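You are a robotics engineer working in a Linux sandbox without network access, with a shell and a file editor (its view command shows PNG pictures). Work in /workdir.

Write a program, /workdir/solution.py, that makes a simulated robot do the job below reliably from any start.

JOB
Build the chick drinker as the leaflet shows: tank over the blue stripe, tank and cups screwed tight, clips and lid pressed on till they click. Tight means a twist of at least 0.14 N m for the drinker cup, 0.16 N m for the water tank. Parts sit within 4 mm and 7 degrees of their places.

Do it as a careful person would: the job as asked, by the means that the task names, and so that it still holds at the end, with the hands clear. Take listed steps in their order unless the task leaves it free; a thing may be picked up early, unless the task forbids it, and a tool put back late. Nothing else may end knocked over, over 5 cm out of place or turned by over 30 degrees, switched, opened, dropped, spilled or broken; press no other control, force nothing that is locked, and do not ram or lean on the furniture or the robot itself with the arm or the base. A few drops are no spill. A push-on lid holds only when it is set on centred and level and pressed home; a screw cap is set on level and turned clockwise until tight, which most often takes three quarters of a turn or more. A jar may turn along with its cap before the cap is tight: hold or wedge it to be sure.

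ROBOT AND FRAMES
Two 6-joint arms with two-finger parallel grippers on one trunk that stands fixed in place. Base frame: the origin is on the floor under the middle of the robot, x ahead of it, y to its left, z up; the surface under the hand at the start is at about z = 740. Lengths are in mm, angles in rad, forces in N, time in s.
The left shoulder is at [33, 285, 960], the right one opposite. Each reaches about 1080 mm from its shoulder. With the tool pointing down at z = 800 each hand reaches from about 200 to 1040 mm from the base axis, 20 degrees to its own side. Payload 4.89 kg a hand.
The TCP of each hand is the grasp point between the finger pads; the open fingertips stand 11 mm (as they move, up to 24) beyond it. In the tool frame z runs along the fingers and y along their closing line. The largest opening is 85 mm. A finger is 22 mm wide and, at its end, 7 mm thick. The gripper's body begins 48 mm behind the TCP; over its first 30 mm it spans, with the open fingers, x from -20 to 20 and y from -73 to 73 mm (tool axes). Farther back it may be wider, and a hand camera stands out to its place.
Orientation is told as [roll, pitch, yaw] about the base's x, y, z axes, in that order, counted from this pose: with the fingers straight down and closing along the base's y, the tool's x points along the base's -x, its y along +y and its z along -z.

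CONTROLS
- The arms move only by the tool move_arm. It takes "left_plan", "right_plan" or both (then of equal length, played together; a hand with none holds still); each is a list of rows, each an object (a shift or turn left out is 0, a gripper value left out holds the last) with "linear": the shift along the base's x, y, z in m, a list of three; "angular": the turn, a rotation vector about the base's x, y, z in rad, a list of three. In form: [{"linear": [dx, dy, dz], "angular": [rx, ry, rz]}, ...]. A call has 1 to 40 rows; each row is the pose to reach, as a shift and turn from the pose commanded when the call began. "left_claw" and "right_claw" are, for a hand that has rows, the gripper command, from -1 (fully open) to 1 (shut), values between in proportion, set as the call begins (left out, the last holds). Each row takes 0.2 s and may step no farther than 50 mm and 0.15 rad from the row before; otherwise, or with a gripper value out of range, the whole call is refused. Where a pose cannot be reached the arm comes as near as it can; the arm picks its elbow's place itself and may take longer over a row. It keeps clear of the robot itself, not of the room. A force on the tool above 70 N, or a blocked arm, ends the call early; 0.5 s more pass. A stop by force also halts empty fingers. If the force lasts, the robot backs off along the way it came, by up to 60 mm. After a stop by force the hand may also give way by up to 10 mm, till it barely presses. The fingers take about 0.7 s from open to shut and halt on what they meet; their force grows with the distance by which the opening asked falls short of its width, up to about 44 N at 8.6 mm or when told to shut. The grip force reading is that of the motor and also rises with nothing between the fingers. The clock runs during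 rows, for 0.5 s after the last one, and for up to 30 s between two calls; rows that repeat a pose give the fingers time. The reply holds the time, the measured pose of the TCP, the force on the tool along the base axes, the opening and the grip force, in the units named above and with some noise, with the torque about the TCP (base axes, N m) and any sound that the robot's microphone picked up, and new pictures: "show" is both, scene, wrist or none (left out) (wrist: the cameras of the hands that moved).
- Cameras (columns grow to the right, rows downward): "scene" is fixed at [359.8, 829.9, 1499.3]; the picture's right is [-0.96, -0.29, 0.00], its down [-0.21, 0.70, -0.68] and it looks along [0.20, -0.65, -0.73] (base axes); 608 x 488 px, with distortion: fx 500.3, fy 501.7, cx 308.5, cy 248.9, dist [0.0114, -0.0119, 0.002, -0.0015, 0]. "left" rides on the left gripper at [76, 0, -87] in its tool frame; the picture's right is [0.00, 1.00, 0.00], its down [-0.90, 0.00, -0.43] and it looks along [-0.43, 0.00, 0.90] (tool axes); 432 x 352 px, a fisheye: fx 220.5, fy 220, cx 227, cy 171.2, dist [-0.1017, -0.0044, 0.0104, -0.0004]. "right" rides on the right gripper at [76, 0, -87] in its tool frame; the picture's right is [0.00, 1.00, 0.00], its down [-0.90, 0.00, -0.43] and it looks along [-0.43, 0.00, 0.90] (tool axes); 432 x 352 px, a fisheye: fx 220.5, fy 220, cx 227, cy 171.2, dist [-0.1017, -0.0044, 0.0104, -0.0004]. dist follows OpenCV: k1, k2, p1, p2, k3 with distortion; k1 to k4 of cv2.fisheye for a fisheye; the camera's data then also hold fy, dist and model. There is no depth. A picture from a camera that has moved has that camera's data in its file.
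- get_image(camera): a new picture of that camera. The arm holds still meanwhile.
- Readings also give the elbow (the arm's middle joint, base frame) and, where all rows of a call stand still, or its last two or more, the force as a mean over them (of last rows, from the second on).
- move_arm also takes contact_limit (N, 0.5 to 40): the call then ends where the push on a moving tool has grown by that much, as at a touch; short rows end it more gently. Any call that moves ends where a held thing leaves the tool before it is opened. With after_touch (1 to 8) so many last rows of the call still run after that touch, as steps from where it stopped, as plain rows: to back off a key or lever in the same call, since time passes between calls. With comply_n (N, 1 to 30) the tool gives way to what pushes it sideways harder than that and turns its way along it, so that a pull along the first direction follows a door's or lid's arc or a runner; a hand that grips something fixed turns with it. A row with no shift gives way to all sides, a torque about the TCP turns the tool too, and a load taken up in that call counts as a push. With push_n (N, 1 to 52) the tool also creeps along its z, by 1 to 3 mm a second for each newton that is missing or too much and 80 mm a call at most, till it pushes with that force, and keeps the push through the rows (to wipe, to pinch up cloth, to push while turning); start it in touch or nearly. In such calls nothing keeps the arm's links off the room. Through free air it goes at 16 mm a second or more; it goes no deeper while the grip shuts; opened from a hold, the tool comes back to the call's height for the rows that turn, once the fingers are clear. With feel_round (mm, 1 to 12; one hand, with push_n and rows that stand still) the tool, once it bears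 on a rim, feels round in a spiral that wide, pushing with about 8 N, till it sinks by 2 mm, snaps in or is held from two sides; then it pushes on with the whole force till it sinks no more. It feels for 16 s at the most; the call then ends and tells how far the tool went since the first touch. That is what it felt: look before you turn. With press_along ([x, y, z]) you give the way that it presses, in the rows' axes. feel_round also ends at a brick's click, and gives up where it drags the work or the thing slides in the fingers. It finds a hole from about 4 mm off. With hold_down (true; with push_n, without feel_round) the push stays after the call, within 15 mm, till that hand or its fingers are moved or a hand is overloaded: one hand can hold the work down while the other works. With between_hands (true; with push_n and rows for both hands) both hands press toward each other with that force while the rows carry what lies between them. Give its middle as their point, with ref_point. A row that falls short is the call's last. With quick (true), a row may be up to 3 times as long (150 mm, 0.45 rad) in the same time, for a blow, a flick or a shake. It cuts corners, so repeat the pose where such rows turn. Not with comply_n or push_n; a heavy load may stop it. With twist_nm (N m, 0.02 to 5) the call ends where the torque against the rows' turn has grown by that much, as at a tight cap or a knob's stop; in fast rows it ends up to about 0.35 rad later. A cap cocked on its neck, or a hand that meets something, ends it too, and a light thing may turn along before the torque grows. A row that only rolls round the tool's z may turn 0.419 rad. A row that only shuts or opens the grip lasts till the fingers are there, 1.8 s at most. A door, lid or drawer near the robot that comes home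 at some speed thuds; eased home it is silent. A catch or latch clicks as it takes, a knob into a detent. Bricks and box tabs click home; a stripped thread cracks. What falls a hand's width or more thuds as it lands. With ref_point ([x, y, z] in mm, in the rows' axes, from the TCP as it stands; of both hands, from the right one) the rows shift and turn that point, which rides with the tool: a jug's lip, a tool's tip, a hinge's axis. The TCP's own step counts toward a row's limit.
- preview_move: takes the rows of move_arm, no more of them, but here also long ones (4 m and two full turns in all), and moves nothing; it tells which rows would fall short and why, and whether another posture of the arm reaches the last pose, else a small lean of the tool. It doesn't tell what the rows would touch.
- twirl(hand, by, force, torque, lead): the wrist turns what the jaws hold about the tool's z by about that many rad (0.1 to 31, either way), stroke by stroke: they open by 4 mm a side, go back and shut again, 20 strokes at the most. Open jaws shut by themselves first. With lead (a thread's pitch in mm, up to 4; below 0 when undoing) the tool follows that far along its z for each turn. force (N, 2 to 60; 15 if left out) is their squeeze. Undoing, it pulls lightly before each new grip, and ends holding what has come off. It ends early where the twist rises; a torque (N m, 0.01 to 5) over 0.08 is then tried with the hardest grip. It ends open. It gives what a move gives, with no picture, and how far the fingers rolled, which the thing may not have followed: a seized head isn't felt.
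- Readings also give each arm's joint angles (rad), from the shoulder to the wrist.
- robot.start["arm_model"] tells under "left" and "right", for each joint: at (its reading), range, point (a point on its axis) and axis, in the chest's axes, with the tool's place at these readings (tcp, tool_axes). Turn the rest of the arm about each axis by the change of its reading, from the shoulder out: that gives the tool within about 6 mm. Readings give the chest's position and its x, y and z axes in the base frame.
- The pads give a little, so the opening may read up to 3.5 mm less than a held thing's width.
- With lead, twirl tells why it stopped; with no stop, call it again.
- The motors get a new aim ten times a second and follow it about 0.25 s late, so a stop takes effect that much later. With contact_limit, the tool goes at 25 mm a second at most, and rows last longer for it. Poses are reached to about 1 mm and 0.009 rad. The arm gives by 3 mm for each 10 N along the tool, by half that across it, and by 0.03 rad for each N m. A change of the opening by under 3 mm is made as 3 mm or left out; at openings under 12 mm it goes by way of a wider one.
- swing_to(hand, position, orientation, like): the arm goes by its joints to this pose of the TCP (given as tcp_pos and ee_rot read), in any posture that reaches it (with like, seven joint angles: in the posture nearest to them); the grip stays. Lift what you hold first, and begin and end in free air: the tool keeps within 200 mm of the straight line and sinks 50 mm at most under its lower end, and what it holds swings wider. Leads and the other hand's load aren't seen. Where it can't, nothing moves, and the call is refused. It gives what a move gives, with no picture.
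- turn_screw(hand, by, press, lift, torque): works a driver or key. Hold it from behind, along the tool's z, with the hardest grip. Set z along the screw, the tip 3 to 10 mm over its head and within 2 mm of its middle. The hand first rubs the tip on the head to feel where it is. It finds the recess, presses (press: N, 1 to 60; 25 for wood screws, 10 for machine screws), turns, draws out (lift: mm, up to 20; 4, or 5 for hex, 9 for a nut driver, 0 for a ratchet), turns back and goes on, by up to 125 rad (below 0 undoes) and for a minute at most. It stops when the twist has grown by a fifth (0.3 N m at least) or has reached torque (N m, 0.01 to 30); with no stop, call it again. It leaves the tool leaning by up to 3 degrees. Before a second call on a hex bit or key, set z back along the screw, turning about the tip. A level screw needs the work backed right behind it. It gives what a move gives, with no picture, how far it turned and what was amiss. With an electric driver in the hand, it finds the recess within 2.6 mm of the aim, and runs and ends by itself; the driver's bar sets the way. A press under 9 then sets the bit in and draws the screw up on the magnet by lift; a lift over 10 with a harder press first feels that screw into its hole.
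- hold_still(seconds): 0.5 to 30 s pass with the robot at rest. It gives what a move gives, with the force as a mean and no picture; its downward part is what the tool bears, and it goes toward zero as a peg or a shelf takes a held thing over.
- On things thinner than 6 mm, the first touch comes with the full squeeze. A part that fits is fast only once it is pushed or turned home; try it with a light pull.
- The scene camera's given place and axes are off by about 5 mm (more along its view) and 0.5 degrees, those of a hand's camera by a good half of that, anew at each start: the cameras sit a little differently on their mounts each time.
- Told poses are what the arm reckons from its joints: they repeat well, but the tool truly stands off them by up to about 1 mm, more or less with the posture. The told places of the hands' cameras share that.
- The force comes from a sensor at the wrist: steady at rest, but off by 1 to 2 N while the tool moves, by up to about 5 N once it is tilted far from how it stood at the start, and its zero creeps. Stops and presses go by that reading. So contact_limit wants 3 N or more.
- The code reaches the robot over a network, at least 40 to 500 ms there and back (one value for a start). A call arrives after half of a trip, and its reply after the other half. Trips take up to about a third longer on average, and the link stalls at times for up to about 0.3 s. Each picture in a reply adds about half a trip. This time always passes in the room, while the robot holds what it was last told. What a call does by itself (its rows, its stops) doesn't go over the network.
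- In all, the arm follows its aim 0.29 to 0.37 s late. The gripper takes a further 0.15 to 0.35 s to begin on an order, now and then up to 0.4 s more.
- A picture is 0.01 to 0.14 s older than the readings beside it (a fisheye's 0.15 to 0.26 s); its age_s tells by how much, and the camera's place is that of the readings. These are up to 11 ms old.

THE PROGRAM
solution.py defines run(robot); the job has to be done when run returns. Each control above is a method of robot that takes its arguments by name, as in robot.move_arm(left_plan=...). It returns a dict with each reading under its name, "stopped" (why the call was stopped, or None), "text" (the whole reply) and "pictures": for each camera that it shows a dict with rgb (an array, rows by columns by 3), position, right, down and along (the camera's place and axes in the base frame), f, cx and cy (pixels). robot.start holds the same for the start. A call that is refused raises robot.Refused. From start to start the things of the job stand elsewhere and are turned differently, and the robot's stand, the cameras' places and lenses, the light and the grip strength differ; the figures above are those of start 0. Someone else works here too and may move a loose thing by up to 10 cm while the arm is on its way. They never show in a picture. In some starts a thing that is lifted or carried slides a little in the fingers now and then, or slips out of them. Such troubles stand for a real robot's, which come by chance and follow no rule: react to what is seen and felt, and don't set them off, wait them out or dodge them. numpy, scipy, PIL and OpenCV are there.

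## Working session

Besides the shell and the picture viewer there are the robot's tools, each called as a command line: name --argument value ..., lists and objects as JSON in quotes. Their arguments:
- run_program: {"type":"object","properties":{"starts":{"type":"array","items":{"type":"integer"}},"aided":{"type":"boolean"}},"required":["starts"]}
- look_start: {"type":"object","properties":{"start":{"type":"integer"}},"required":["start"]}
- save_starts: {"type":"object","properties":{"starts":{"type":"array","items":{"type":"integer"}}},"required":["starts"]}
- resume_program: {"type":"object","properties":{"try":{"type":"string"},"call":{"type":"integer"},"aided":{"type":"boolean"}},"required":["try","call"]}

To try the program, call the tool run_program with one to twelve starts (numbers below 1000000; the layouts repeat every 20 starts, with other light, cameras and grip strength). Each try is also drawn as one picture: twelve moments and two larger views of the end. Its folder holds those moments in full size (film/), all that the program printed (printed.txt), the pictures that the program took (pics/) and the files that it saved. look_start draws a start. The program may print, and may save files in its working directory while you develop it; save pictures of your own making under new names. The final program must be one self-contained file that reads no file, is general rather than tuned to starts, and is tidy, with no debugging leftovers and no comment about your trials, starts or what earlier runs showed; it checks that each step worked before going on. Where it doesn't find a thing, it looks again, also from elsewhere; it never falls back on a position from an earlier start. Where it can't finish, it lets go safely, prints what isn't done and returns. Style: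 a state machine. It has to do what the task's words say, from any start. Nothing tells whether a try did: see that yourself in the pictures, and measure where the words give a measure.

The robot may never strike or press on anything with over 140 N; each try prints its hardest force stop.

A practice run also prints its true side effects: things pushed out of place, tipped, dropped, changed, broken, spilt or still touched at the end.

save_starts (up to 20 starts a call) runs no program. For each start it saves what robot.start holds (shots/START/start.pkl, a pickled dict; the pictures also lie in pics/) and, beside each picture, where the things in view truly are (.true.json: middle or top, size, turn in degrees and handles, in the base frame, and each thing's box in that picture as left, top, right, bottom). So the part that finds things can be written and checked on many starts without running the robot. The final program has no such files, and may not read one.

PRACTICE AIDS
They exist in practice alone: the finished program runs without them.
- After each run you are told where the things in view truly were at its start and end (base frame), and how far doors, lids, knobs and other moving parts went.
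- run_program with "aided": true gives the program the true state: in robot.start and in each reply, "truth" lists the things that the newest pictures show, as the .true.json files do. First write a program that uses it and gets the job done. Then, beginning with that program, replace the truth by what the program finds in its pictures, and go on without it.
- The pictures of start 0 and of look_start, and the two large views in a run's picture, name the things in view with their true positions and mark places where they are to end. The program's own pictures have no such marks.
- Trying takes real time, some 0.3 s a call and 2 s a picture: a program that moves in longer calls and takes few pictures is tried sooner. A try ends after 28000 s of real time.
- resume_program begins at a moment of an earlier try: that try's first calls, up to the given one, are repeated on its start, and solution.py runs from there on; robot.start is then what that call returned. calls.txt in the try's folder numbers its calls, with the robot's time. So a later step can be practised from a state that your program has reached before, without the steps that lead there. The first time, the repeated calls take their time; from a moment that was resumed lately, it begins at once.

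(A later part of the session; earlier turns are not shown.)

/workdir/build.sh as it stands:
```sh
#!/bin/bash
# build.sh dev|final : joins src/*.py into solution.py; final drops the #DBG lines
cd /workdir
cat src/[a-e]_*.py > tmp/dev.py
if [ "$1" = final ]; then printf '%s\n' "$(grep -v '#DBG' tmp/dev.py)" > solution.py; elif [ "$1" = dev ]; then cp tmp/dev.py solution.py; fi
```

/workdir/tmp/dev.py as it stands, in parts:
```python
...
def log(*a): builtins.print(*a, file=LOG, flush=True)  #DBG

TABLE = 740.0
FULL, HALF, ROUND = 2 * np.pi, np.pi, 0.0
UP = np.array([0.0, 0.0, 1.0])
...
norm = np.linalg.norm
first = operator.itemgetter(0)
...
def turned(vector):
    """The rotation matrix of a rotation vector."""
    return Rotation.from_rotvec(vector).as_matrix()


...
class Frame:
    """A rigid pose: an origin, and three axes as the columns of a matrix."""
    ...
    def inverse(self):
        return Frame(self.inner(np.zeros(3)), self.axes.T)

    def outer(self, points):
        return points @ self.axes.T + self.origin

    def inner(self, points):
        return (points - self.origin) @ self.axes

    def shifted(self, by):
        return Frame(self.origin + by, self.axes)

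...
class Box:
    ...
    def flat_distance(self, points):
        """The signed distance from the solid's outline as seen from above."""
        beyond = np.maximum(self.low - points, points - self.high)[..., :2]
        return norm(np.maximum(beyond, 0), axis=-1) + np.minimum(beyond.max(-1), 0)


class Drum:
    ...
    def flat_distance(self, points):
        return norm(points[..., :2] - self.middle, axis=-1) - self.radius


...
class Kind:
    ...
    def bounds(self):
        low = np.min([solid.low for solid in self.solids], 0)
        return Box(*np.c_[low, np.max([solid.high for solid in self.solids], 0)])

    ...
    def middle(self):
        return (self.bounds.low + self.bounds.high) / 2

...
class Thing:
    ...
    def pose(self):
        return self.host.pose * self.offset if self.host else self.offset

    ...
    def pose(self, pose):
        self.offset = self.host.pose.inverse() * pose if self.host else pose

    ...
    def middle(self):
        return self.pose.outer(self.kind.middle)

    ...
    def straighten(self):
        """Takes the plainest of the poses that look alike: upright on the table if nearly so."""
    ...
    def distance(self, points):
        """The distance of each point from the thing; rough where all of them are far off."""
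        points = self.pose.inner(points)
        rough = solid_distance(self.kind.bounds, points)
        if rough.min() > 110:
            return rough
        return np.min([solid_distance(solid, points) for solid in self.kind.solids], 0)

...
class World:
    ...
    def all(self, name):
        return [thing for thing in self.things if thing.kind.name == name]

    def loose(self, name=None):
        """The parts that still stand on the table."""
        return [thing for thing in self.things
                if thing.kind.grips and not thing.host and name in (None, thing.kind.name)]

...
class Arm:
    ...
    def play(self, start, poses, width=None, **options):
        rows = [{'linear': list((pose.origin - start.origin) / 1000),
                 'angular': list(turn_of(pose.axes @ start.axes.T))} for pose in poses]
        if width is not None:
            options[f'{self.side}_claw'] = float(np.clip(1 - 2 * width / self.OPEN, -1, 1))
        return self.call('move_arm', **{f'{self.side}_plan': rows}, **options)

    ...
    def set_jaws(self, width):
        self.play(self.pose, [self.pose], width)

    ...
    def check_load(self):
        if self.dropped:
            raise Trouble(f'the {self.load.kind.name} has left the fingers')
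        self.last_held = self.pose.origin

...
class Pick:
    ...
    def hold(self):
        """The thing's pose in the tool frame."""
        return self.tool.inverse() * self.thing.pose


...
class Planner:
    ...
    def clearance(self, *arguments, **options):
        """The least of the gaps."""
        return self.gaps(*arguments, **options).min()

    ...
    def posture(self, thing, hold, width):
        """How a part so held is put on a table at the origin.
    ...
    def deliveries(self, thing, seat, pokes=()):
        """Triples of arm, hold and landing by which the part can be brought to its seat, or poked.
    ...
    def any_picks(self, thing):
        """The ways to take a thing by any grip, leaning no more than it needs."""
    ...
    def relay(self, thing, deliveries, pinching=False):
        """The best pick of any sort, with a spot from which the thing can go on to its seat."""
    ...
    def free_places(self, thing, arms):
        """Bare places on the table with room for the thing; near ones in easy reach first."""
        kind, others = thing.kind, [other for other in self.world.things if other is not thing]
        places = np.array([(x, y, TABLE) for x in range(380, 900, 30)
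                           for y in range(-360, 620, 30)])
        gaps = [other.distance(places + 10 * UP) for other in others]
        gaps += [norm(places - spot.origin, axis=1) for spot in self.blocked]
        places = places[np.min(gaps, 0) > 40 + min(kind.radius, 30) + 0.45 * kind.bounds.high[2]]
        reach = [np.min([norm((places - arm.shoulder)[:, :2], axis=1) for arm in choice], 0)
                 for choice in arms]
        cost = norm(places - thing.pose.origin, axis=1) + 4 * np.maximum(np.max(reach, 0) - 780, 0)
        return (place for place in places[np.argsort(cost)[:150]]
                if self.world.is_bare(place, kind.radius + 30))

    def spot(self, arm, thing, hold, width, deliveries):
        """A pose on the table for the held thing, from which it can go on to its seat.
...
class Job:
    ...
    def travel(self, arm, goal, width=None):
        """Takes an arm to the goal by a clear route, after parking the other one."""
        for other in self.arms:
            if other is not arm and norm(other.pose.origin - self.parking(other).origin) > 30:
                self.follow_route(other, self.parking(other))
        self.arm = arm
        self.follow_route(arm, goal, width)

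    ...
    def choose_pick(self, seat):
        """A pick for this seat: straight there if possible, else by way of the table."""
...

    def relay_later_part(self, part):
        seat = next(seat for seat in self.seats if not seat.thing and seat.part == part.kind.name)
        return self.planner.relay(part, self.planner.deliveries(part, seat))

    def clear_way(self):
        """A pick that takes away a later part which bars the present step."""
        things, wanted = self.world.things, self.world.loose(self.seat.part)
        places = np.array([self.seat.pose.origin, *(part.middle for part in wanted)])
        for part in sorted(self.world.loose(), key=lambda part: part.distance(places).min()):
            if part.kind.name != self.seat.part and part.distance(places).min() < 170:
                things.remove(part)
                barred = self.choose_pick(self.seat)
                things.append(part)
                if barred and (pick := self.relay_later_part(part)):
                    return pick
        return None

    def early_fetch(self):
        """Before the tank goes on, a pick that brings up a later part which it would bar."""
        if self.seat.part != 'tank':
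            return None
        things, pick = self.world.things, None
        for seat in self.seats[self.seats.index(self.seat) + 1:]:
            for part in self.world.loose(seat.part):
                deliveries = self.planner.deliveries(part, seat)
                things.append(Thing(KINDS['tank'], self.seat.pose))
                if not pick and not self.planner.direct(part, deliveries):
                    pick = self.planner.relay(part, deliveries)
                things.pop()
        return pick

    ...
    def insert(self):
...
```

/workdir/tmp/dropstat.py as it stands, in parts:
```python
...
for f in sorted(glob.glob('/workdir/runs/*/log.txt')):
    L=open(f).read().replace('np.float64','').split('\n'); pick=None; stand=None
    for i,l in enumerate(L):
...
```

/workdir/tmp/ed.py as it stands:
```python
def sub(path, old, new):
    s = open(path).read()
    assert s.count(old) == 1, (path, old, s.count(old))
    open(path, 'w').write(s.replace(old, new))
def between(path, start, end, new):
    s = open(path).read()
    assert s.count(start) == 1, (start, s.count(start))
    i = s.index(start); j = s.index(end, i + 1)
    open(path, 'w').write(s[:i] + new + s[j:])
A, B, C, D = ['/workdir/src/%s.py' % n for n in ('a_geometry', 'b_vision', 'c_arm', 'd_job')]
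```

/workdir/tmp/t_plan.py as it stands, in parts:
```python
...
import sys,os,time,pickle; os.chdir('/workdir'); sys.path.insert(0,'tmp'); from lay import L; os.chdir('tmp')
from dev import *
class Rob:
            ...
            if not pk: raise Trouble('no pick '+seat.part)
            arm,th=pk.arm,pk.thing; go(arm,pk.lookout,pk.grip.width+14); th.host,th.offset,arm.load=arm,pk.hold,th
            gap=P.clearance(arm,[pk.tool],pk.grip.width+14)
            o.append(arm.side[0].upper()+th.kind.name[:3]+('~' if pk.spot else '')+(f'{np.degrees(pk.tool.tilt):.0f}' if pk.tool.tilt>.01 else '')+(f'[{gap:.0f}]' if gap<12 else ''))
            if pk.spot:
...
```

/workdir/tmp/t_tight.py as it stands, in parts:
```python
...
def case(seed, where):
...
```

```bash
cd /workdir/tmp; cat > t_dbg.py <<'EOF'
from t_tight import *
for seed in (33,):
    j,th,post=case(seed,'wall'); P=j.planner
    for k in range(5):
        o=sorted(P.any_picks(th),key=lambda p:-p.score)
        print(th, [(p.arm.side[0],round(p.score),round(p.tool.lean,2),round(P.posture(th,p.hold,p.grip.width).tilt,2)) for p in o[:6]])
        pk=j.choose_pick(j.seat); print(seed,k,th.kind.name,'tilt %.2f'%th.pose.tilt,th.middle.round(),'->',pk.arm.side,'lean %.2f score %.1f spot tilt %.2f lean %.2f'%(pk.tool.lean,pk.score,pk.spot.tilt,(pk.spot*pk.hold.inverse()).lean), pk.grip.width,pk.grip.give, pk.spot.axes[:,2].round(2))
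        if not pk.spot: break
        pk.arm.pose=(pk.spot*pk.hold.inverse()).shifted(UP*60); th.pose=pk.spot; th.pose=th.pose.shifted(UP*(TABLE-th.lowest)); th.straighten()
for seed in (233,):
    j,th,post=case(seed,'part'); P=j.planner; print(th,j.world.stand,j.world.all('leaflet'),[t for t in j.world.loose() if norm(t.middle-th.middle)<150])
EOF
python t_dbg.py 2>&1| sed 's/np.float64//g' | cut -c1-220
```

```text
strainer<869.7 366.4 780.0 y-2.905 t-0.000> [('l', -59, (0.26), (2.18)), ('l', -70, (0.26), (1.73)), ('l', -72, (0.26), (1.73))]
33 0 strainer tilt 3.14 [870. 366. 760.] -> left lean 0.26 score -59.0 spot tilt 2.18 lean 0.70 54 0.0 [-0.21 -0.79 -0.57]
strainer<830.0 480.0 785.0 y1.309 t-0.962> [('l', -26, (0.18), (1.66)), ('l', -28, (0.05), (1.57)), ('l', -30, (0.22), (1.57)), ('l', -30, (0.31), (1.79)), ('l', -31, (0.22), (1.57)), ('l', -33, (0.27), (1.66))]
33 1 strainer tilt 2.18 [826. 464. 774.] -> left lean 0.18 score -26.3 spot tilt 1.66 lean 0.70 54 0.0 [-0.5  -0.86 -0.09]
strainer<830.0 480.0 770.3 y1.047 t1.656> [('l', -52, (0.18), (1.57)), ('l', -54, (0.31), (1.57)), ('l', -56, (0.44), (1.57)), ('l', -59, (0.57), (1.57)), ('l', -59, (0.28), (1.57)), ('l', -60, (0.26), (1.57))]
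33 2 strainer tilt 1.66 [820. 463. 769.] -> left lean 0.18 score -51.8 spot tilt 1.57 lean 0.26 54 0.0 [-0.5  -0.87  0.  ]
strainer<830.0 480.0 767.0 y1.047 t1.571> [('l', -51, (0.13), (1.57)), ('l', -52, (0.26), (1.57)), ('l', -54, (0.39), (1.57)), ('l', -57, (0.52), (1.57)), ('l', -59, (0.29), (1.57)), ('l', -59, (0.26), (1.57))]
33 3 strainer tilt 1.57 [820. 463. 767.] -> left lean 0.13 score -50.5 spot tilt 1.57 lean 0.13 54 0.0 [-0.5  -0.87 -0.  ]
strainer<830.0 480.0 767.0 y1.047 t1.571> [('l', -50, (0.13), (1.57)), ('l', -52, (0.26), (1.57)), ('l', -54, (0.39), (1.57)), ('l', -57, (0.52), (1.57)), ('l', -58, (0.29), (1.57)), ('l', -59, (0.26), (1.57))]
33 4 strainer tilt 1.57 [820. 463. 767.] -> left lean 0.13 score -50.4 spot tilt 1.57 lean 0.13 54 0.0 [-0.5  -0.87 -0.  ]
clip<1013.9 -78.5 740.0 y0.203 t0.000> stand<785.0 230.0 740.0 y-1.571 t0.000> [leaflet<998.5 170.0 740.0 y-0.000 t0.000>] [clip<1013.9 -78.5 740.0 y0.203 t0.000>, cup<903.0 -95.0 740.0 y-0.436 t0.000>, tank<992.0 -163.0
```

```bash
cd /workdir; cat > tmp/e46.py <<'EOF'
from ed import *
sub(C, '''"""Bare places on the table with room for the thing; near ones in easy reach first."""''',
       '''"""Bare places on the table for the thing; near, roomy ones in easy reach first."""''')
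sub(C, '''        places = places[np.min(gaps, 0) > 40 + min(kind.radius, 30) + 0.45 * kind.bounds.high[2]]
''', '''        room = np.min(gaps, 0) - 40 - min(kind.radius, 30) - 0.45 * kind.bounds.high[2]
        places, room = places[room > 0], room[room > 0]
''')
sub(C, '''        cost = norm(places - thing.pose.origin, axis=1) + 4 * np.maximum(np.max(reach, 0) - 780, 0)
''', '''        cost = (norm(places - thing.pose.origin, axis=1) - 3 * np.minimum(room, 70)
                + 4 * np.maximum(np.max(reach, 0) - 780, 0))
''')
between(D, '''    def relay_later_part(self, part):
''', '''    def early_fetch(self):''', '''    def relay_later_part(self, part):
        seat = next(seat for seat in self.seats if not seat.thing and seat.part == part.kind.name)
        return self.planner.relay(part, self.planner.deliveries(part, seat))

    def clear_way(self):
        """A pick that takes away a later part which bars the present step."""
        world, wanted, barring = self.world, self.world.loose(self.seat.part), []
        places = np.array([self.seat.pose.origin, *(part.middle for part in wanted)])
        gaps = {part: part.distance(places).min() for part in world.loose() if part not in wanted}
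        freed = None
        for part in sorted(gaps, key=gaps.get):
            if gaps[part] < 170 and not freed:
                world.things.remove(part)
                barring.insert(0, part)
                freed = self.choose_pick(self.seat)
        world.things += barring
        return next(filter(None, map(self.relay_later_part, barring)), None) if freed else None

''')
EOF
cd tmp; python e46.py; cd ..; ./build.sh; cd tmp; sed -i 's/from dev import \*/from dev import *\nimport dev; dev.log=lambda *a:0/; s/pk.tool.tilt/pk.tool.lean/g' t_plan.py; (timeout 560 python t_plan.py > plan.txt 2>&1 &) ; python t_tight.py wall 33,31,49,56 | cut -c1-130; python t_tight.py part 207,211,233,234,252 | cut -c1-130; sleep 200; cat plan.txt | cut -c1-200
```

```text
ok   wall 33 strainer (0, 180, 0) rel [ 85. 136.  20.] x 870.0 5s L~0.3 L~0.7 L0.0
ok   wall 31 cup (0, 90, 0) rel [ 86. -10.  25.] x 821.0 1s L~0.1 L0.0
ok   wall 49 pipe (90, 0, 0) rel [ -85. -171.   14.] x 750.0 2s L~0.0 L0.0
ok   wall 56 cup (0, 180, 0) rel [90. 29. 19.] x 775.0 3s L~0.4 R~0.9 L0.0
wall 4 of 4
FAIL part 207 clip (180, 0, 0) rel [ 226. -293.   10.] x 1061.0 7s no pick
ok   part 211 clip (180, 0, 0) rel [ -17. -177.   10.] x 718.0 1s R~0.4 R~0.0 R0.0
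FAIL part 233 clip (0, 0, 0) rel [ 229. -309.   10.] x 1014.0 7s no pick
ok   part 234 cup (0, 180, 0) rel [-107. -496.   19.] x 728.0 2s R~0.7 L~0.9 L0.0
FAIL part 252 tank (0, 90, 0) rel [335. 264.  27.] x 1170.0 3s Llid~0.6 no pick
part 2 of 5
Traceback (most recent call last):
  File "/workdir/tmp/t_plan.py", line 39, in <module>
    l=P.landing(arm,th,pk.hold,pk.grip.width,seat); go(arm,l.lookout,pk.grip.width)
                                                           ^^^^^^^^^
AttributeError: 'NoneType' object has no attribute 'lookout'
```

```bash
cd /workdir/tmp; sed -i 's/arm,th=pk.arm,pk.thing; go(arm/arm,th=pk.arm,pk.thing; hold=pk.hold; go(arm/; /hold=pk.hold; go/!s/pk\.hold/hold/g' t_plan.py; (timeout 500 python t_plan.py 10 11 12 13 14 15 16 17 18 19 > plan2.txt 2>&1 &) ; timeout 500 python t_plan.py 0 1 2 3 4 5 6 7 8 9 > plan.txt 2>&1; sleep 20; cat plan.txt plan2.txt | cut -c1-200; cat > t_dbg.py <<'EOF'
from t_tight import *
for seed in (233,):
    j,th,post=case(seed,'part'); P=j.planner; W=j.world
    print([t for t in W.loose() if norm(t.middle-th.middle)<200])
    for t in W.loose():
        if t is not th and norm(t.middle-th.middle)<200: print(t.kind.name, bool(j.relay_later_part(t)))
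    W.things=[t for t in W.things if t is th or not t in W.loose()]
    print(j.choose_pick(j.seat), len(P.deliveries(th,j.seat)), len(P.any_picks(th)))
EOF
python t_dbg.py | cut -c1-300
```

```text
0 7s Lpip Lcli Lcli[11] Lplu Lplu Rcup Rcup Lcup~7 Lcup Rflo Lflo Lflo Rtan~ Ltan Lstr Llid
1 6s Lpip[5] Lcli Lcli Rtan~ Rplu Lplu Rcup Rcup Rcup~ Lcup Rflo Lflo Lflo Ltan Lstr Llid
2 7s Rpip Lcli[5] Lcli Lplu Lplu Rcup[12] Rcup Rcup Rflo Rflo Rflo Rstr~ Ltan Lstr Llid
3 7s Lpip[10] Lcli Lcli Lplu Lplu Lcup Rcup~ Lcup Rcup~ Lcup Lflo7 Lflo Rflo~ Lflo Ltan Lstr Llid
4 7s Lpip Lcli~7 Lcli Lcli~ Lcli Lplu Lplu Lcup Rcup~ Lcup Rcup~ Lcup Lflo Lflo7 Lflo Rtan~ Ltan Lstr7 Llid
5 6s Lpip Lcli Lcli Rplu Lplu Rcup Lcup Rcup~22 Lcup Rflo[10] Lflo Lflo Ltan Lstr7 Llid
6 5s Lpip Lcli[6] Lcli Lplu29 Lplu~14 Lplu Lcup Lcup Lcup Rflo Lflo Lflo Ltan Lstr Llid7
7 10s Lpip Lcli Lcli~14[8] Lcli Lplu~7 Rplu Lplu Rcup Lcup Rcup~ Lcup Rflo Rflo7 Rflo~ Lflo Rstr~ Rtan~22 Ltan Lstr Llid
8 9s Lpip Lcli Lcli Lplu Lplu Rcup Rcup Rcup Rflo Rflo Lflo Rstr~ Rtan~ Ltan Lstr Llid
9 8s Lpip Lcli Lcli~ Lcli Rplu Lplu Rcup Lcup~14 Lcup Rcup~7 Lcup Rflo Lflo Rflo~ Lflo Rstr~ Ltan Lstr Llid7
10 7s Lpip Lcli Lcli Lplu Lplu Rcup Lcup Lcup Lflo Rflo7 Lflo7 Rtan~ Ltan Lstr7 Llid
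11 7s Lpip Lcli Lcli Lplu Lplu Rcup Rcup Lcup Rflo Lflo Lflo Rstr~ Ltan Lstr Llid[8]
12 7s Lpip[11] Lcli Lcli Lplu Lplu Rcup~ Lcup Lcup~14 Lcup Rcup~ Lcup Lflo Lflo Lflo Llid~42 Rtan~ Ltan Lstr Llid
13 10s Lpip Lcli Lcli~[3] Lcli Lplu Lplu Lcup Lcup Rcup~ Lcup Lflo Lflo Lflo Rtan~14 Ltan Lstr Llid7[9]
14 7s Lpip Lcli Lcli Lplu[7] Lplu7 Lcup Lcup~7 Lcup Rcup~ Lcup Lflo7 Lflo Lflo7 Ltan Lstr Llid
15 7s Lpip Lcli Lcli~[11] Lcli Lplu Lplu Rcup Rcup Rcup~ Lcup Lflo Rflo Rflo7 Rstr~ Ltan Lstr Llid
16 7s Rpip Lcli Rcli Lplu Lplu Rcup Rcup Rcup Rflo Rflo Lflo Ltan Lstr Llid
17 6s Lpip Lcli Lcli Lplu Lplu[5] Lcup Lcup Lcup Lflo Lflo Rflo~14 Lflo Rtan~ Ltan Lstr Llid
18 7s Lpip Lcli Lcli~14 Lcli Ltan~ Lplu7 Lplu7 Lcup Rcup~ Lcup Rcup~ Lcup Lflo Lflo Lflo Rstr~22 Ltan Lstr Llid
19 6s Lpip Lcli Lcli Lplu Lplu Rcup Lcup Rcup~ Lcup Lflo Lflo Lflo7 Ltan Lstr7 Llid
[clip<1013.9 -78.5 740.0 y0.203 t0.000>, cup<903.0 -95.0 740.0 y-0.436 t0.000>, cup<877.0 24.0 740.0 y-2.618 t0.000>, tank<992.0 -163.0 740.0 y0.733 t0.000>]
cup True
cup True
tank True
None 6 0
```

```bash
cd /workdir; cat > tmp/exp_inject2.py <<'EOF'


class Inject(Job):
    MOST_TROUBLES = 60

    def align(self):
        arm, seat, world = self.arm, self.seat, self.world
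        self.done = getattr(self, 'done', [])
        if seat.part not in self.done:
            self.done.append(seat.part)
            rnd = np.random.default_rng(int(abs(arm.pose.origin[0] * 10)))
            where = rnd.choice(['wall', 'wall', 'ledge', 'part']) if seat.part not in ('pipe', 'tank') else 'wall'
            th, st = arm.load, world.stand
            others = [t for t in world.things if t is not th]
            for _ in range(6000):
                lo = world.loose() or [st]
                p = lo[rnd.integers(len(lo))].pose.origin + np.r_[rnd.normal(0, 50, 2), 0] if where == 'part' else st.pose.origin + np.r_[rnd.uniform(-1, 0.6) * 130, rnd.uniform(-1, 1) * 220, 0]
                a = rnd.uniform(0, FULL)
                axes = turned(np.array([np.cos(a), np.sin(a), 0]) * rnd.choice([0, 0.5, 0.8]) * (seat.part != 'pipe')) @ turned(UP * rnd.uniform(0, FULL)) @ th.pose.axes
                pose = Frame(p, axes); pts = pose.outer(th.kind.hull)
                pose = pose.shifted(UP * (TABLE + 41 * (where == 'ledge') - pts[:, 2].min())); pts = pose.outer(th.kind.hull)
                if where == 'ledge' and st.kind.bounds.flat_distance(st.pose.inner(pose.outer(th.kind.middle))) > -8: continue
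                gap = min(t.distance(pts).min() for t in others)
                if not 0.5 < gap < 8: continue
                goal = pose.shifted(UP * rnd.uniform(35, 90)) * th.offset.inverse()
                if self.planner.clearance(arm, [goal, goal.shifted(UP * 60)], arm.width + 16, load=(th.kind, th.offset)) > 12:
                    log('INJECT', seat.part, where, goal)
                    self.travel(arm, goal)
                    arm.set_jaws(arm.width + 14)
                    arm.play(arm.pose, [arm.pose] * 3)
                    arm.play(arm.pose, [arm.pose.shifted(UP * 30), arm.pose.shifted(UP * 60)])
                    arm.set_jaws(0)
                    arm.check_load()
                    break
        return super().align()


def run(robot):
    Inject(robot).run()
EOF
./build.sh; cat tmp/dev.py tmp/exp_inject2.py > solution.py; rm -rf runs/033_start65/inspect[5-9]??.pkl runs/033_start65/inspect1???.pkl
```

```text
(no output)
```

run_program --starts '[68,69,70,72]' --aided true

```text
start 68: the program ran to its end; ended at 2523 s after 1050 calls; force stops 0; side effects: none; picture: runs/034_start68/film.png
truly, at the start (base frame, mm): square pipe middle [536.0, 145.0, 755.0], turned -68.0 degrees; end plug middle [880.0, 326.0, 752.0], turned -141.0 degrees; end plug middle [490.0, 343.0, 752.0], turned 6.0 degrees; cup float middle [703.0, -226.0, 761.0], turned 35.0 degrees; cup float middle [816.0, -268.0, 761.0], turned 30.0 degrees; cup float middle [445.0, -266.0, 761.0], turned -6.0 degrees; tank strainer middle [688.0, -326.0, 760.0], turned -159.0 degrees; saddle clip middle [889.0, 250.0, 749.0], turned 87.0 degrees; saddle clip middle [653.0, 421.0, 749.0], turned -158.0 degrees; drinker cup middle [676.0, -133.0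, 759.0], turned 173.0 degrees; drinker cup middle [840.0, -197.0, 759.0], turned -51.0 degrees; drinker cup middle [604.0, -246.0, 759.0], turned 27.0 degrees; water tank middle [833.0, -87.0, 810.0], turned -172.0 degrees; tank lid middle [717.0, 338.0, 754.0], turned -2.0 degrees; drinker stand middle [735.0, 80.0, 779.0], turned -90.0 degrees
truly, at the end (base frame, mm): square pipe middle [735.0, 79.0, 811.0], turned -90.0 degrees; end plug middle [734.0, -83.0, 807.0], turned -90.0 degrees; end plug middle [735.0, 242.0, 807.0], turned 90.0 degrees; cup float middle [735.0, -40.0, 855.0], turned 1.0 degrees; cup float middle [735.0, 40.0, 855.0], turned 25.0 degrees; tank strainer middle [735.0, 201.0, 954.0], turned -177.0 degrees; drinker cup middle [735.0, 119.0, 837.0], turned -60.0 degrees; drinker cup middle [734.0, -41.0, 837.0], turned -81.0 degrees; drinker cup middle [735.0, 39.0, 837.0], turned 58.0 degrees; water tank middle [735.0, 201.0, 888.0], turned -61.0 degrees; tank lid middle [735.0, 201.0, 981.0], turned 23.0 degrees
align: the pipe has left the fingers
grasp: the pipe has left the fingers
align: the clip has left the fingers
align: the plug has left the fingers
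align: the cup has left the fingers
align: the float has left the fingers
align: the tank has left the fingers
align: the tank has left the fingers
align: the tank has left the fingers
align: the strainer has left the fingers
align: the lid has left the fingers
The drinker is built.

start 69: the program ran to its end; ended at 2426 s after 965 calls; force stops 0; side effects: none; picture: runs/034_start69/film.png
truly, at the start (base frame, mm): square pipe middle [601.0, 21.0, 755.0], turned 16.0 degrees; end plug middle [592.0, 171.0, 752.0], turned -37.0 degrees; end plug middle [605.0, 339.0, 752.0], turned -27.0 degrees; cup float middle [669.0, 126.0, 761.0], turned -112.0 degrees; cup float middle [816.0, -221.0, 761.0], turned 77.0 degrees; cup float middle [785.0, -164.0, 761.0], turned -89.0 degrees; tank strainer middle [833.0, -300.0, 760.0], turned -102.0 degrees; saddle clip middle [722.0, 212.0, 749.0], turned -145.0 degrees; saddle clip middle [924.0, 173.0, 749.0], turned 74.0 degrees; drinker cup middle [963.0, 99.0, 759.0], turned -73.0 degrees; drinker cup middle [715.0, -387.0, 759.0], turned 23.0 degrees; drinker cup middle [978.0, -316.0, 759.0], turned -179.0 degrees; water tank middle [698.0, -187.0, 810.0], turned -110.0 degrees; tank lid middle [984.0, 304.0, 754.0], turned 144.0 degrees; drinker stand middle [835.0, 80.0, 779.0], turned -90.0 degrees
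truly, at the end (base frame, mm): square pipe middle [835.0, 80.0, 811.0], turned -90.0 degrees; end plug middle [835.0, -83.0, 807.0], turned -90.0 degrees; end plug middle [835.0, 242.0, 807.0], turned 90.0 degrees; cup float middle [836.0, 40.0, 855.0], turned -68.0 degrees; cup float middle [835.0, -40.0, 855.0], turned 77.0 degrees; cup float middle [836.0, 119.0, 855.0], turned 43.0 degrees; tank strainer middle [835.0, 201.0, 954.0], turned -87.0 degrees; saddle clip middle [835.0, 160.0, 814.0], turned 91.0 degrees; saddle clip middle [835.0, 0.0, 814.0], turned 90.0 degrees; drinker cup middle [835.0, 40.0, 837.0], turned -98.0 degrees; drinker cup middle [835.0, -40.0, 837.0], turned 25.0 degrees; drinker cup middle [835.0, 120.0, 837.0], turned -154.0 degrees; water tank middle [836.0, 202.0, 888.0], turned -61.0 degrees; tank lid middle [835.0, 201.0, 981.0], turned 115.0 degrees
align: the pipe has left the fingers
align: the clip has left the fingers
align: the plug has left the fingers
align: the cup has left the fingers
align: the float has left the fingers
align: the tank has left the fingers
align: the lid has left the fingers
The drinker is built.

start 70: the program ran to its end; ended at 2164 s after 896 calls; force stops 0; side effects: none; picture: runs/034_start70/film.png
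truly, at the start (base frame, mm): square pipe middle [500.0, 198.0, 755.0], turned -155.0 degrees; end plug middle [816.0, 387.0, 752.0], turned -91.0 degrees; end plug middle [584.0, 451.0, 752.0], turned -126.0 degrees; cup float middle [829.0, 158.0, 761.0], turned -28.0 degrees; cup float middle [893.0, 11.0, 761.0], turned 114.0 degrees; cup float middle [822.0, -97.0, 761.0], turned 94.0 degrees; tank strainer middle [733.0, -225.0, 760.0], turned -141.0 degrees; saddle clip middle [630.0, 526.0, 749.0], turned -25.0 degrees; saddle clip middle [688.0, 423.0, 749.0], turned -166.0 degrees; drinker cup middle [522.0, 49.0, 759.0], turned 78.0 degrees; drinker cup middle [758.0, -98.0, 759.0], turned 77.0 degrees; drinker cup middle [493.0, -70.0, 759.0], turned -163.0 degrees; water tank middle [633.0, -280.0, 810.0], turned 169.0 degrees; tank lid middle [713.0, 589.0, 754.0], turned -177.0 degrees; drinker stand middle [735.0, 180.0, 779.0], turned -90.0 degrees
truly, at the end (base frame, mm): square pipe middle [735.0, 179.0, 811.0], turned -90.0 degrees; end plug middle [735.0, 17.0, 807.0], turned -90.0 degrees; end plug middle [735.0, 342.0, 807.0], turned 87.0 degrees; cup float middle [735.0, 220.0, 855.0], turned -141.0 degrees; cup float middle [735.0, 139.0, 855.0], turned 153.0 degrees; tank strainer middle [733.0, -225.0, 760.0], turned -141.0 degrees; saddle clip middle [735.0, 260.0, 814.0], turned -90.0 degrees; saddle clip middle [735.0, 100.0, 814.0], turned 90.0 degrees; drinker cup middle [735.0, 139.0, 837.0], turned 93.0 degrees; drinker cup middle [735.0, 59.0, 837.0], turned 116.0 degrees; drinker cup middle [735.0, 219.0, 837.0], turned -131.0 degrees; water tank middle [667.0, 382.0, 785.0], turned -117.0 degrees; tank lid middle [713.0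, 589.0, 754.0], turned -177.0 degrees
align: the pipe has left the fingers
align: the clip has left the fingers
set_down: the clip has left the fingers
align: the plug has left the fingers
insert: the plug has left the fingers
the plug is not in its place
align: the cup has left the fingers
align: the float has left the fingers
grasp: the tank has left the fingers
align: the tank has left the fingers
set_down: the tank has left the fingers
plan: found no way to take a tank to its place
Not done: tank, strainer, lid.

start 72: the program ran to its end; ended at 2677 s after 1090 calls; force stops 0; side effects: none; picture: runs/034_start72/film.png
truly, at the start (base frame, mm): square pipe middle [727.0, 279.0, 755.0], turned -92.0 degrees; end plug middle [876.0, 603.0, 752.0], turned 147.0 degrees; end plug middle [956.0, 302.0, 752.0], turned -155.0 degrees; cup float middle [642.0, -47.0, 761.0], turned -58.0 degrees; cup float middle [749.0, 77.0, 761.0], turned 83.0 degrees; cup float middle [720.0, -93.0, 761.0], turned -136.0 degrees; tank strainer middle [749.0, 3.0, 760.0], turned 142.0 degrees; saddle clip middle [641.0, 425.0, 749.0], turned -41.0 degrees; saddle clip middle [824.0, 495.0, 749.0], turned 174.0 degrees; drinker cup middle [868.0, -130.0, 759.0], turned -11.0 degrees; drinker cup middle [982.0, 189.0, 759.0], turned 95.0 degrees; drinker cup middle [882.0, -50.0, 759.0], turned 168.0 degrees; water tank middle [657.0, -263.0, 810.0], turned 27.0 degrees; tank lid middle [1103.0, 424.0, 754.0], turned -89.0 degrees; drinker stand middle [835.0, 230.0, 779.0], turned -90.0 degrees
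truly, at the end (base frame, mm): square pipe middle [835.0, 229.0, 811.0], turned -90.0 degrees; end plug middle [835.0, 67.0, 807.0], turned -90.0 degrees; end plug middle [834.0, 392.0, 807.0], turned 90.0 degrees; cup float middle [834.0, 269.0, 855.0], turned -66.0 degrees; tank strainer middle [835.0, 351.0, 954.0], turned -16.0 degrees; drinker cup middle [834.0, 269.0, 837.0], turned 7.0 degrees; drinker cup middle [835.0, 189.0, 837.0], turned 49.0 degrees; drinker cup middle [835.0, 109.0, 837.0], turned -91.0 degrees; water tank middle [834.0, 351.0, 888.0], turned -36.0 degrees; tank lid middle [835.0, 351.0, 981.0], turned -31.0 degrees
align: the pipe has left the fingers
grasp: the pipe has left the fingers
align: the clip has left the fingers
align: the plug has left the fingers
align: the cup has left the fingers
set_down: the cup has left the fingers
align: the float has left the fingers
align: the tank has left the fingers
align: the strainer has left the fingers
align: the lid has left the fingers
The drinker is built.
```

```bash
cd /workdir; ls; ls runs | tail -8; cat tmp/log.sh; tmp/log.sh 034_start70 | cut -c1-220 | tail -80
```

```text
build.sh
pics
runs
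shots
solution.py
src
start0
tmp
033_start64
033_start65
033_start66
033_start67
034_start68
034_start69
034_start70
034_start72
#!/bin/bash
# log.sh RUN_GLOB [all]
f=$(ls -d /workdir/runs/$1 | tail -1)/log.txt
sed -E 's/stopped in row ([0-9]+) \((left|right) hand\): /r\1 /; s/the force on the tool changed by as much as was asked/TOUCH/; s/; the commanded pose.*(heard|$)/ \1/; s/np.float64//g' $f | grep -v "^      rate" | if [ "$2" = all ]; then cat; else grep -v -E "^    #[0-9]+ (picture|[0-9]+s)" ; fi
  stand 0.79 <735.8 179.4 740.0 y-1.571 t0.000> [ 0.54 -0.17  0.  ]
  truth stand<735.8 179.4 740.0 y-1.571 t0.000> off [ 0.8 -0.6  0. ] yaw -90.0 tilt 0
  truth float<725.3 257.4 896.0 y1.049 t0.007> off [ 1.17 -1.5   0.02] yaw -141.0 tilt 1
INSERT float
  short -0.1 aside [ 0.51 -0.13  0.08]
RELEASE float
  truth float<735.5 218.8 834.0 y1.048 t0.000> off [ 1.53 -1.23 -0.  ] yaw -141.0 tilt 0
  confirm 1.63 colour 0.98 [ 0.66  0.23 -0.  ]
PLAN float
  pick right tank<634.9 -280.6 740.0 y-0.000 t0.000> Grip(width=54, tips=112, along=0.0, turn=0.0, give=0.0) <634.9 -280.6 871.4 y0.785 t-0.000> score 21.9 spot <500.0 -210.0 740.0 y-0.000 t0.000>
APPROACH tank
  truth tank<634.1 -280.6 740.0 y-0.000 t0.000> off [ 1.05 -0.57  0.  ] yaw 169.0 tilt 0
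PLAN tank
  pick right tank<634.1 -280.6 740.0 y-0.000 t0.000> Grip(width=54, tips=112, along=0.0, turn=0.0, give=0.0) <634.1 -280.6 871.4 y0.785 t-0.000> score 22.0 spot <500.0 -210.0 740.0 y-0.000 t0.000>
GRASP tank
SET_DOWN tank
  held 1.13 slide -0.4 (1.13)
  truth tank<500.4 -209.5 800.6 y-0.000 t0.004> off [ 0.14 -0.44  0.55] yaw 169.0 tilt 0
PLAN tank
  pick left tank<500.2 -209.8 740.0 y-0.322 t0.000> Grip(width=54, tips=112, along=0.0, turn=0.0, give=0.0) <500.2 -209.8 871.4 y-1.631 t-0.000> score 45.2 spot None
APPROACH tank
  truth tank<500.0 -209.7 740.0 y-0.322 t0.000> off [ 0.99 -0.65  0.  ] yaw 169.0 tilt 0
PLAN tank
  pick left tank<500.0 -209.7 740.0 y-0.322 t0.000> Grip(width=54, tips=112, along=0.0, turn=0.0, give=0.0) <500.0 -209.7 871.4 y-1.631 t-0.000> score 45.3 spot None
GRASP tank
TROUBLE the tank has left the fingers
RECOVER tank
  dropped tank<500.2 -208.3 806.9 y-0.324 t0.004> last held [ 499.82 -210.58  871.9 ]
PLAN tank
SEARCH tank
      places 0.92 [ 502. -208.  808.] -0.24 [330.  11. 748.]
  truths [('tank', [500.0, -208.0, 810.0], 165.0, 0)] suspects [('tank', array([ 501.79, -208.43,  807.58])), ('tank', array([329.89,  11.5 , 748.  ]))]
INSPECT tank
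  truths [('tank', [500.0, -208.0, 810.0], 165.0, 0)] suspects [ 501.79 -208.43  807.58]
      places 0.99 [ 501. -208.  802.] 0.52 [ 436. -186.  878.] 0.29 [ 510. -275.  878.] 0.25 [ 550. -167.  878.]
  identified 1.80 tank<500.6 -208.7 740.0 y2.355 t0.000> [ 500.62 -208.71  810.  ]
INSPECT tank
PLAN tank
  pick left tank<500.6 -208.7 740.0 y2.355 t0.000> Grip(width=54, tips=112, along=0.0, turn=0.0, give=0.0) <500.6 -208.7 871.4 y-1.572 t-0.000> score 45.4 spot None
APPROACH tank
  truth tank<500.9 -208.8 740.0 y2.355 t0.000> off [ 0.87 -0.81  0.  ] yaw 165.0 tilt 0
PLAN tank
  pick left tank<500.9 -208.8 740.0 y2.355 t0.000> Grip(width=54, tips=112, along=0.0, turn=0.0, give=0.0) <500.9 -208.8 871.4 y-1.572 t-0.000> score 45.4 spot None
GRASP tank
ALIGN tank
INJECT tank wall <649.4 386.9 929.0 y-0.842 t-0.799>
TROUBLE the tank has left the fingers
RECOVER tank
  dropped tank<655.9 292.4 897.9 y-2.999 t0.800> last held [649.18 386.62 929.25]
PLAN tank
SEARCH tank
      places 0.86 [672. 288. 996.] 0.80 [686. 421. 778.] 0.56 [715. 458. 878.] -0.11 [692. 343. 826.]
  truths [('tank', [686.0, 420.0, 767.0], 171.0, 90)] suspects [('tank', array([671.66, 288.22, 996.  ])), ('tank', array([685.66, 420.94, 777.52])), ('tank', array([715.  , 458.39, 878.  ]))]
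INSPECT tank
  truths [('tank', [686.0, 420.0, 767.0], 171.0, 90)] suspects [671.66 288.22 996.  ]
      places 0.73 [678. 356. 777.] 0.19 [717. 274. 998.] 0.19 [702. 319. 883.]
  identified 1.85 tank<675.7 349.5 770.5 y-1.722 t1.593> [686.23 418.66 768.96]
INSPECT tank
PLAN tank
  pick left tank<675.7 349.5 770.5 y-1.722 t1.593> Grip(width=54, tips=112, along=0.0, turn=0.0, give=0.0) <694.5 473.4 778.4 y-1.722 t-0.546> score 5.6 spot <530.0 450.0 740.0 y-0.524 t0.000>
APPROACH tank
  truth tank<675.7 349.5 770.5 y-1.722 t1.593> off [ 0.23 -1.34  1.96] yaw 171.0 tilt 90
PLAN tank
  pick left tank<675.7 349.5 770.5 y-1.722 t1.593> Grip(width=54, tips=112, along=0.0, turn=0.0, give=0.0) <694.5 473.4 778.4 y-1.722 t-0.546> score 5.8 spot <530.0 450.0 740.0 y-0.524 t0.000>
GRASP tank
SET_DOWN tank
TROUBLE the tank has left the fingers
RECOVER tank
  dropped tank<570.2 446.2 800.2 y-0.669 t0.187> last held [699.82 508.86 925.21]
PLAN tank
SEARCH tank
      places 0.84 [665. 386. 802.]
  truths [('tank', [667.0, 382.0, 785.0], -117.0, 68)] suspects [('tank', array([664.65, 385.8 , 802.23]))]
INSPECT tank
  truths [('tank', [667.0, 382.0, 785.0], -117.0, 68)] suspects [664.65 385.8  802.23]
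      places 0.99 [666. 385. 792.] 0.53 [596. 404. 867.] 0.45 [663. 455. 864.]
  identified 1.68 tank<635.2 437.1 759.8 y2.102 t1.183> [668.01 381.25 786.27]
INSPECT tank
PLAN tank
FINISH tank
```

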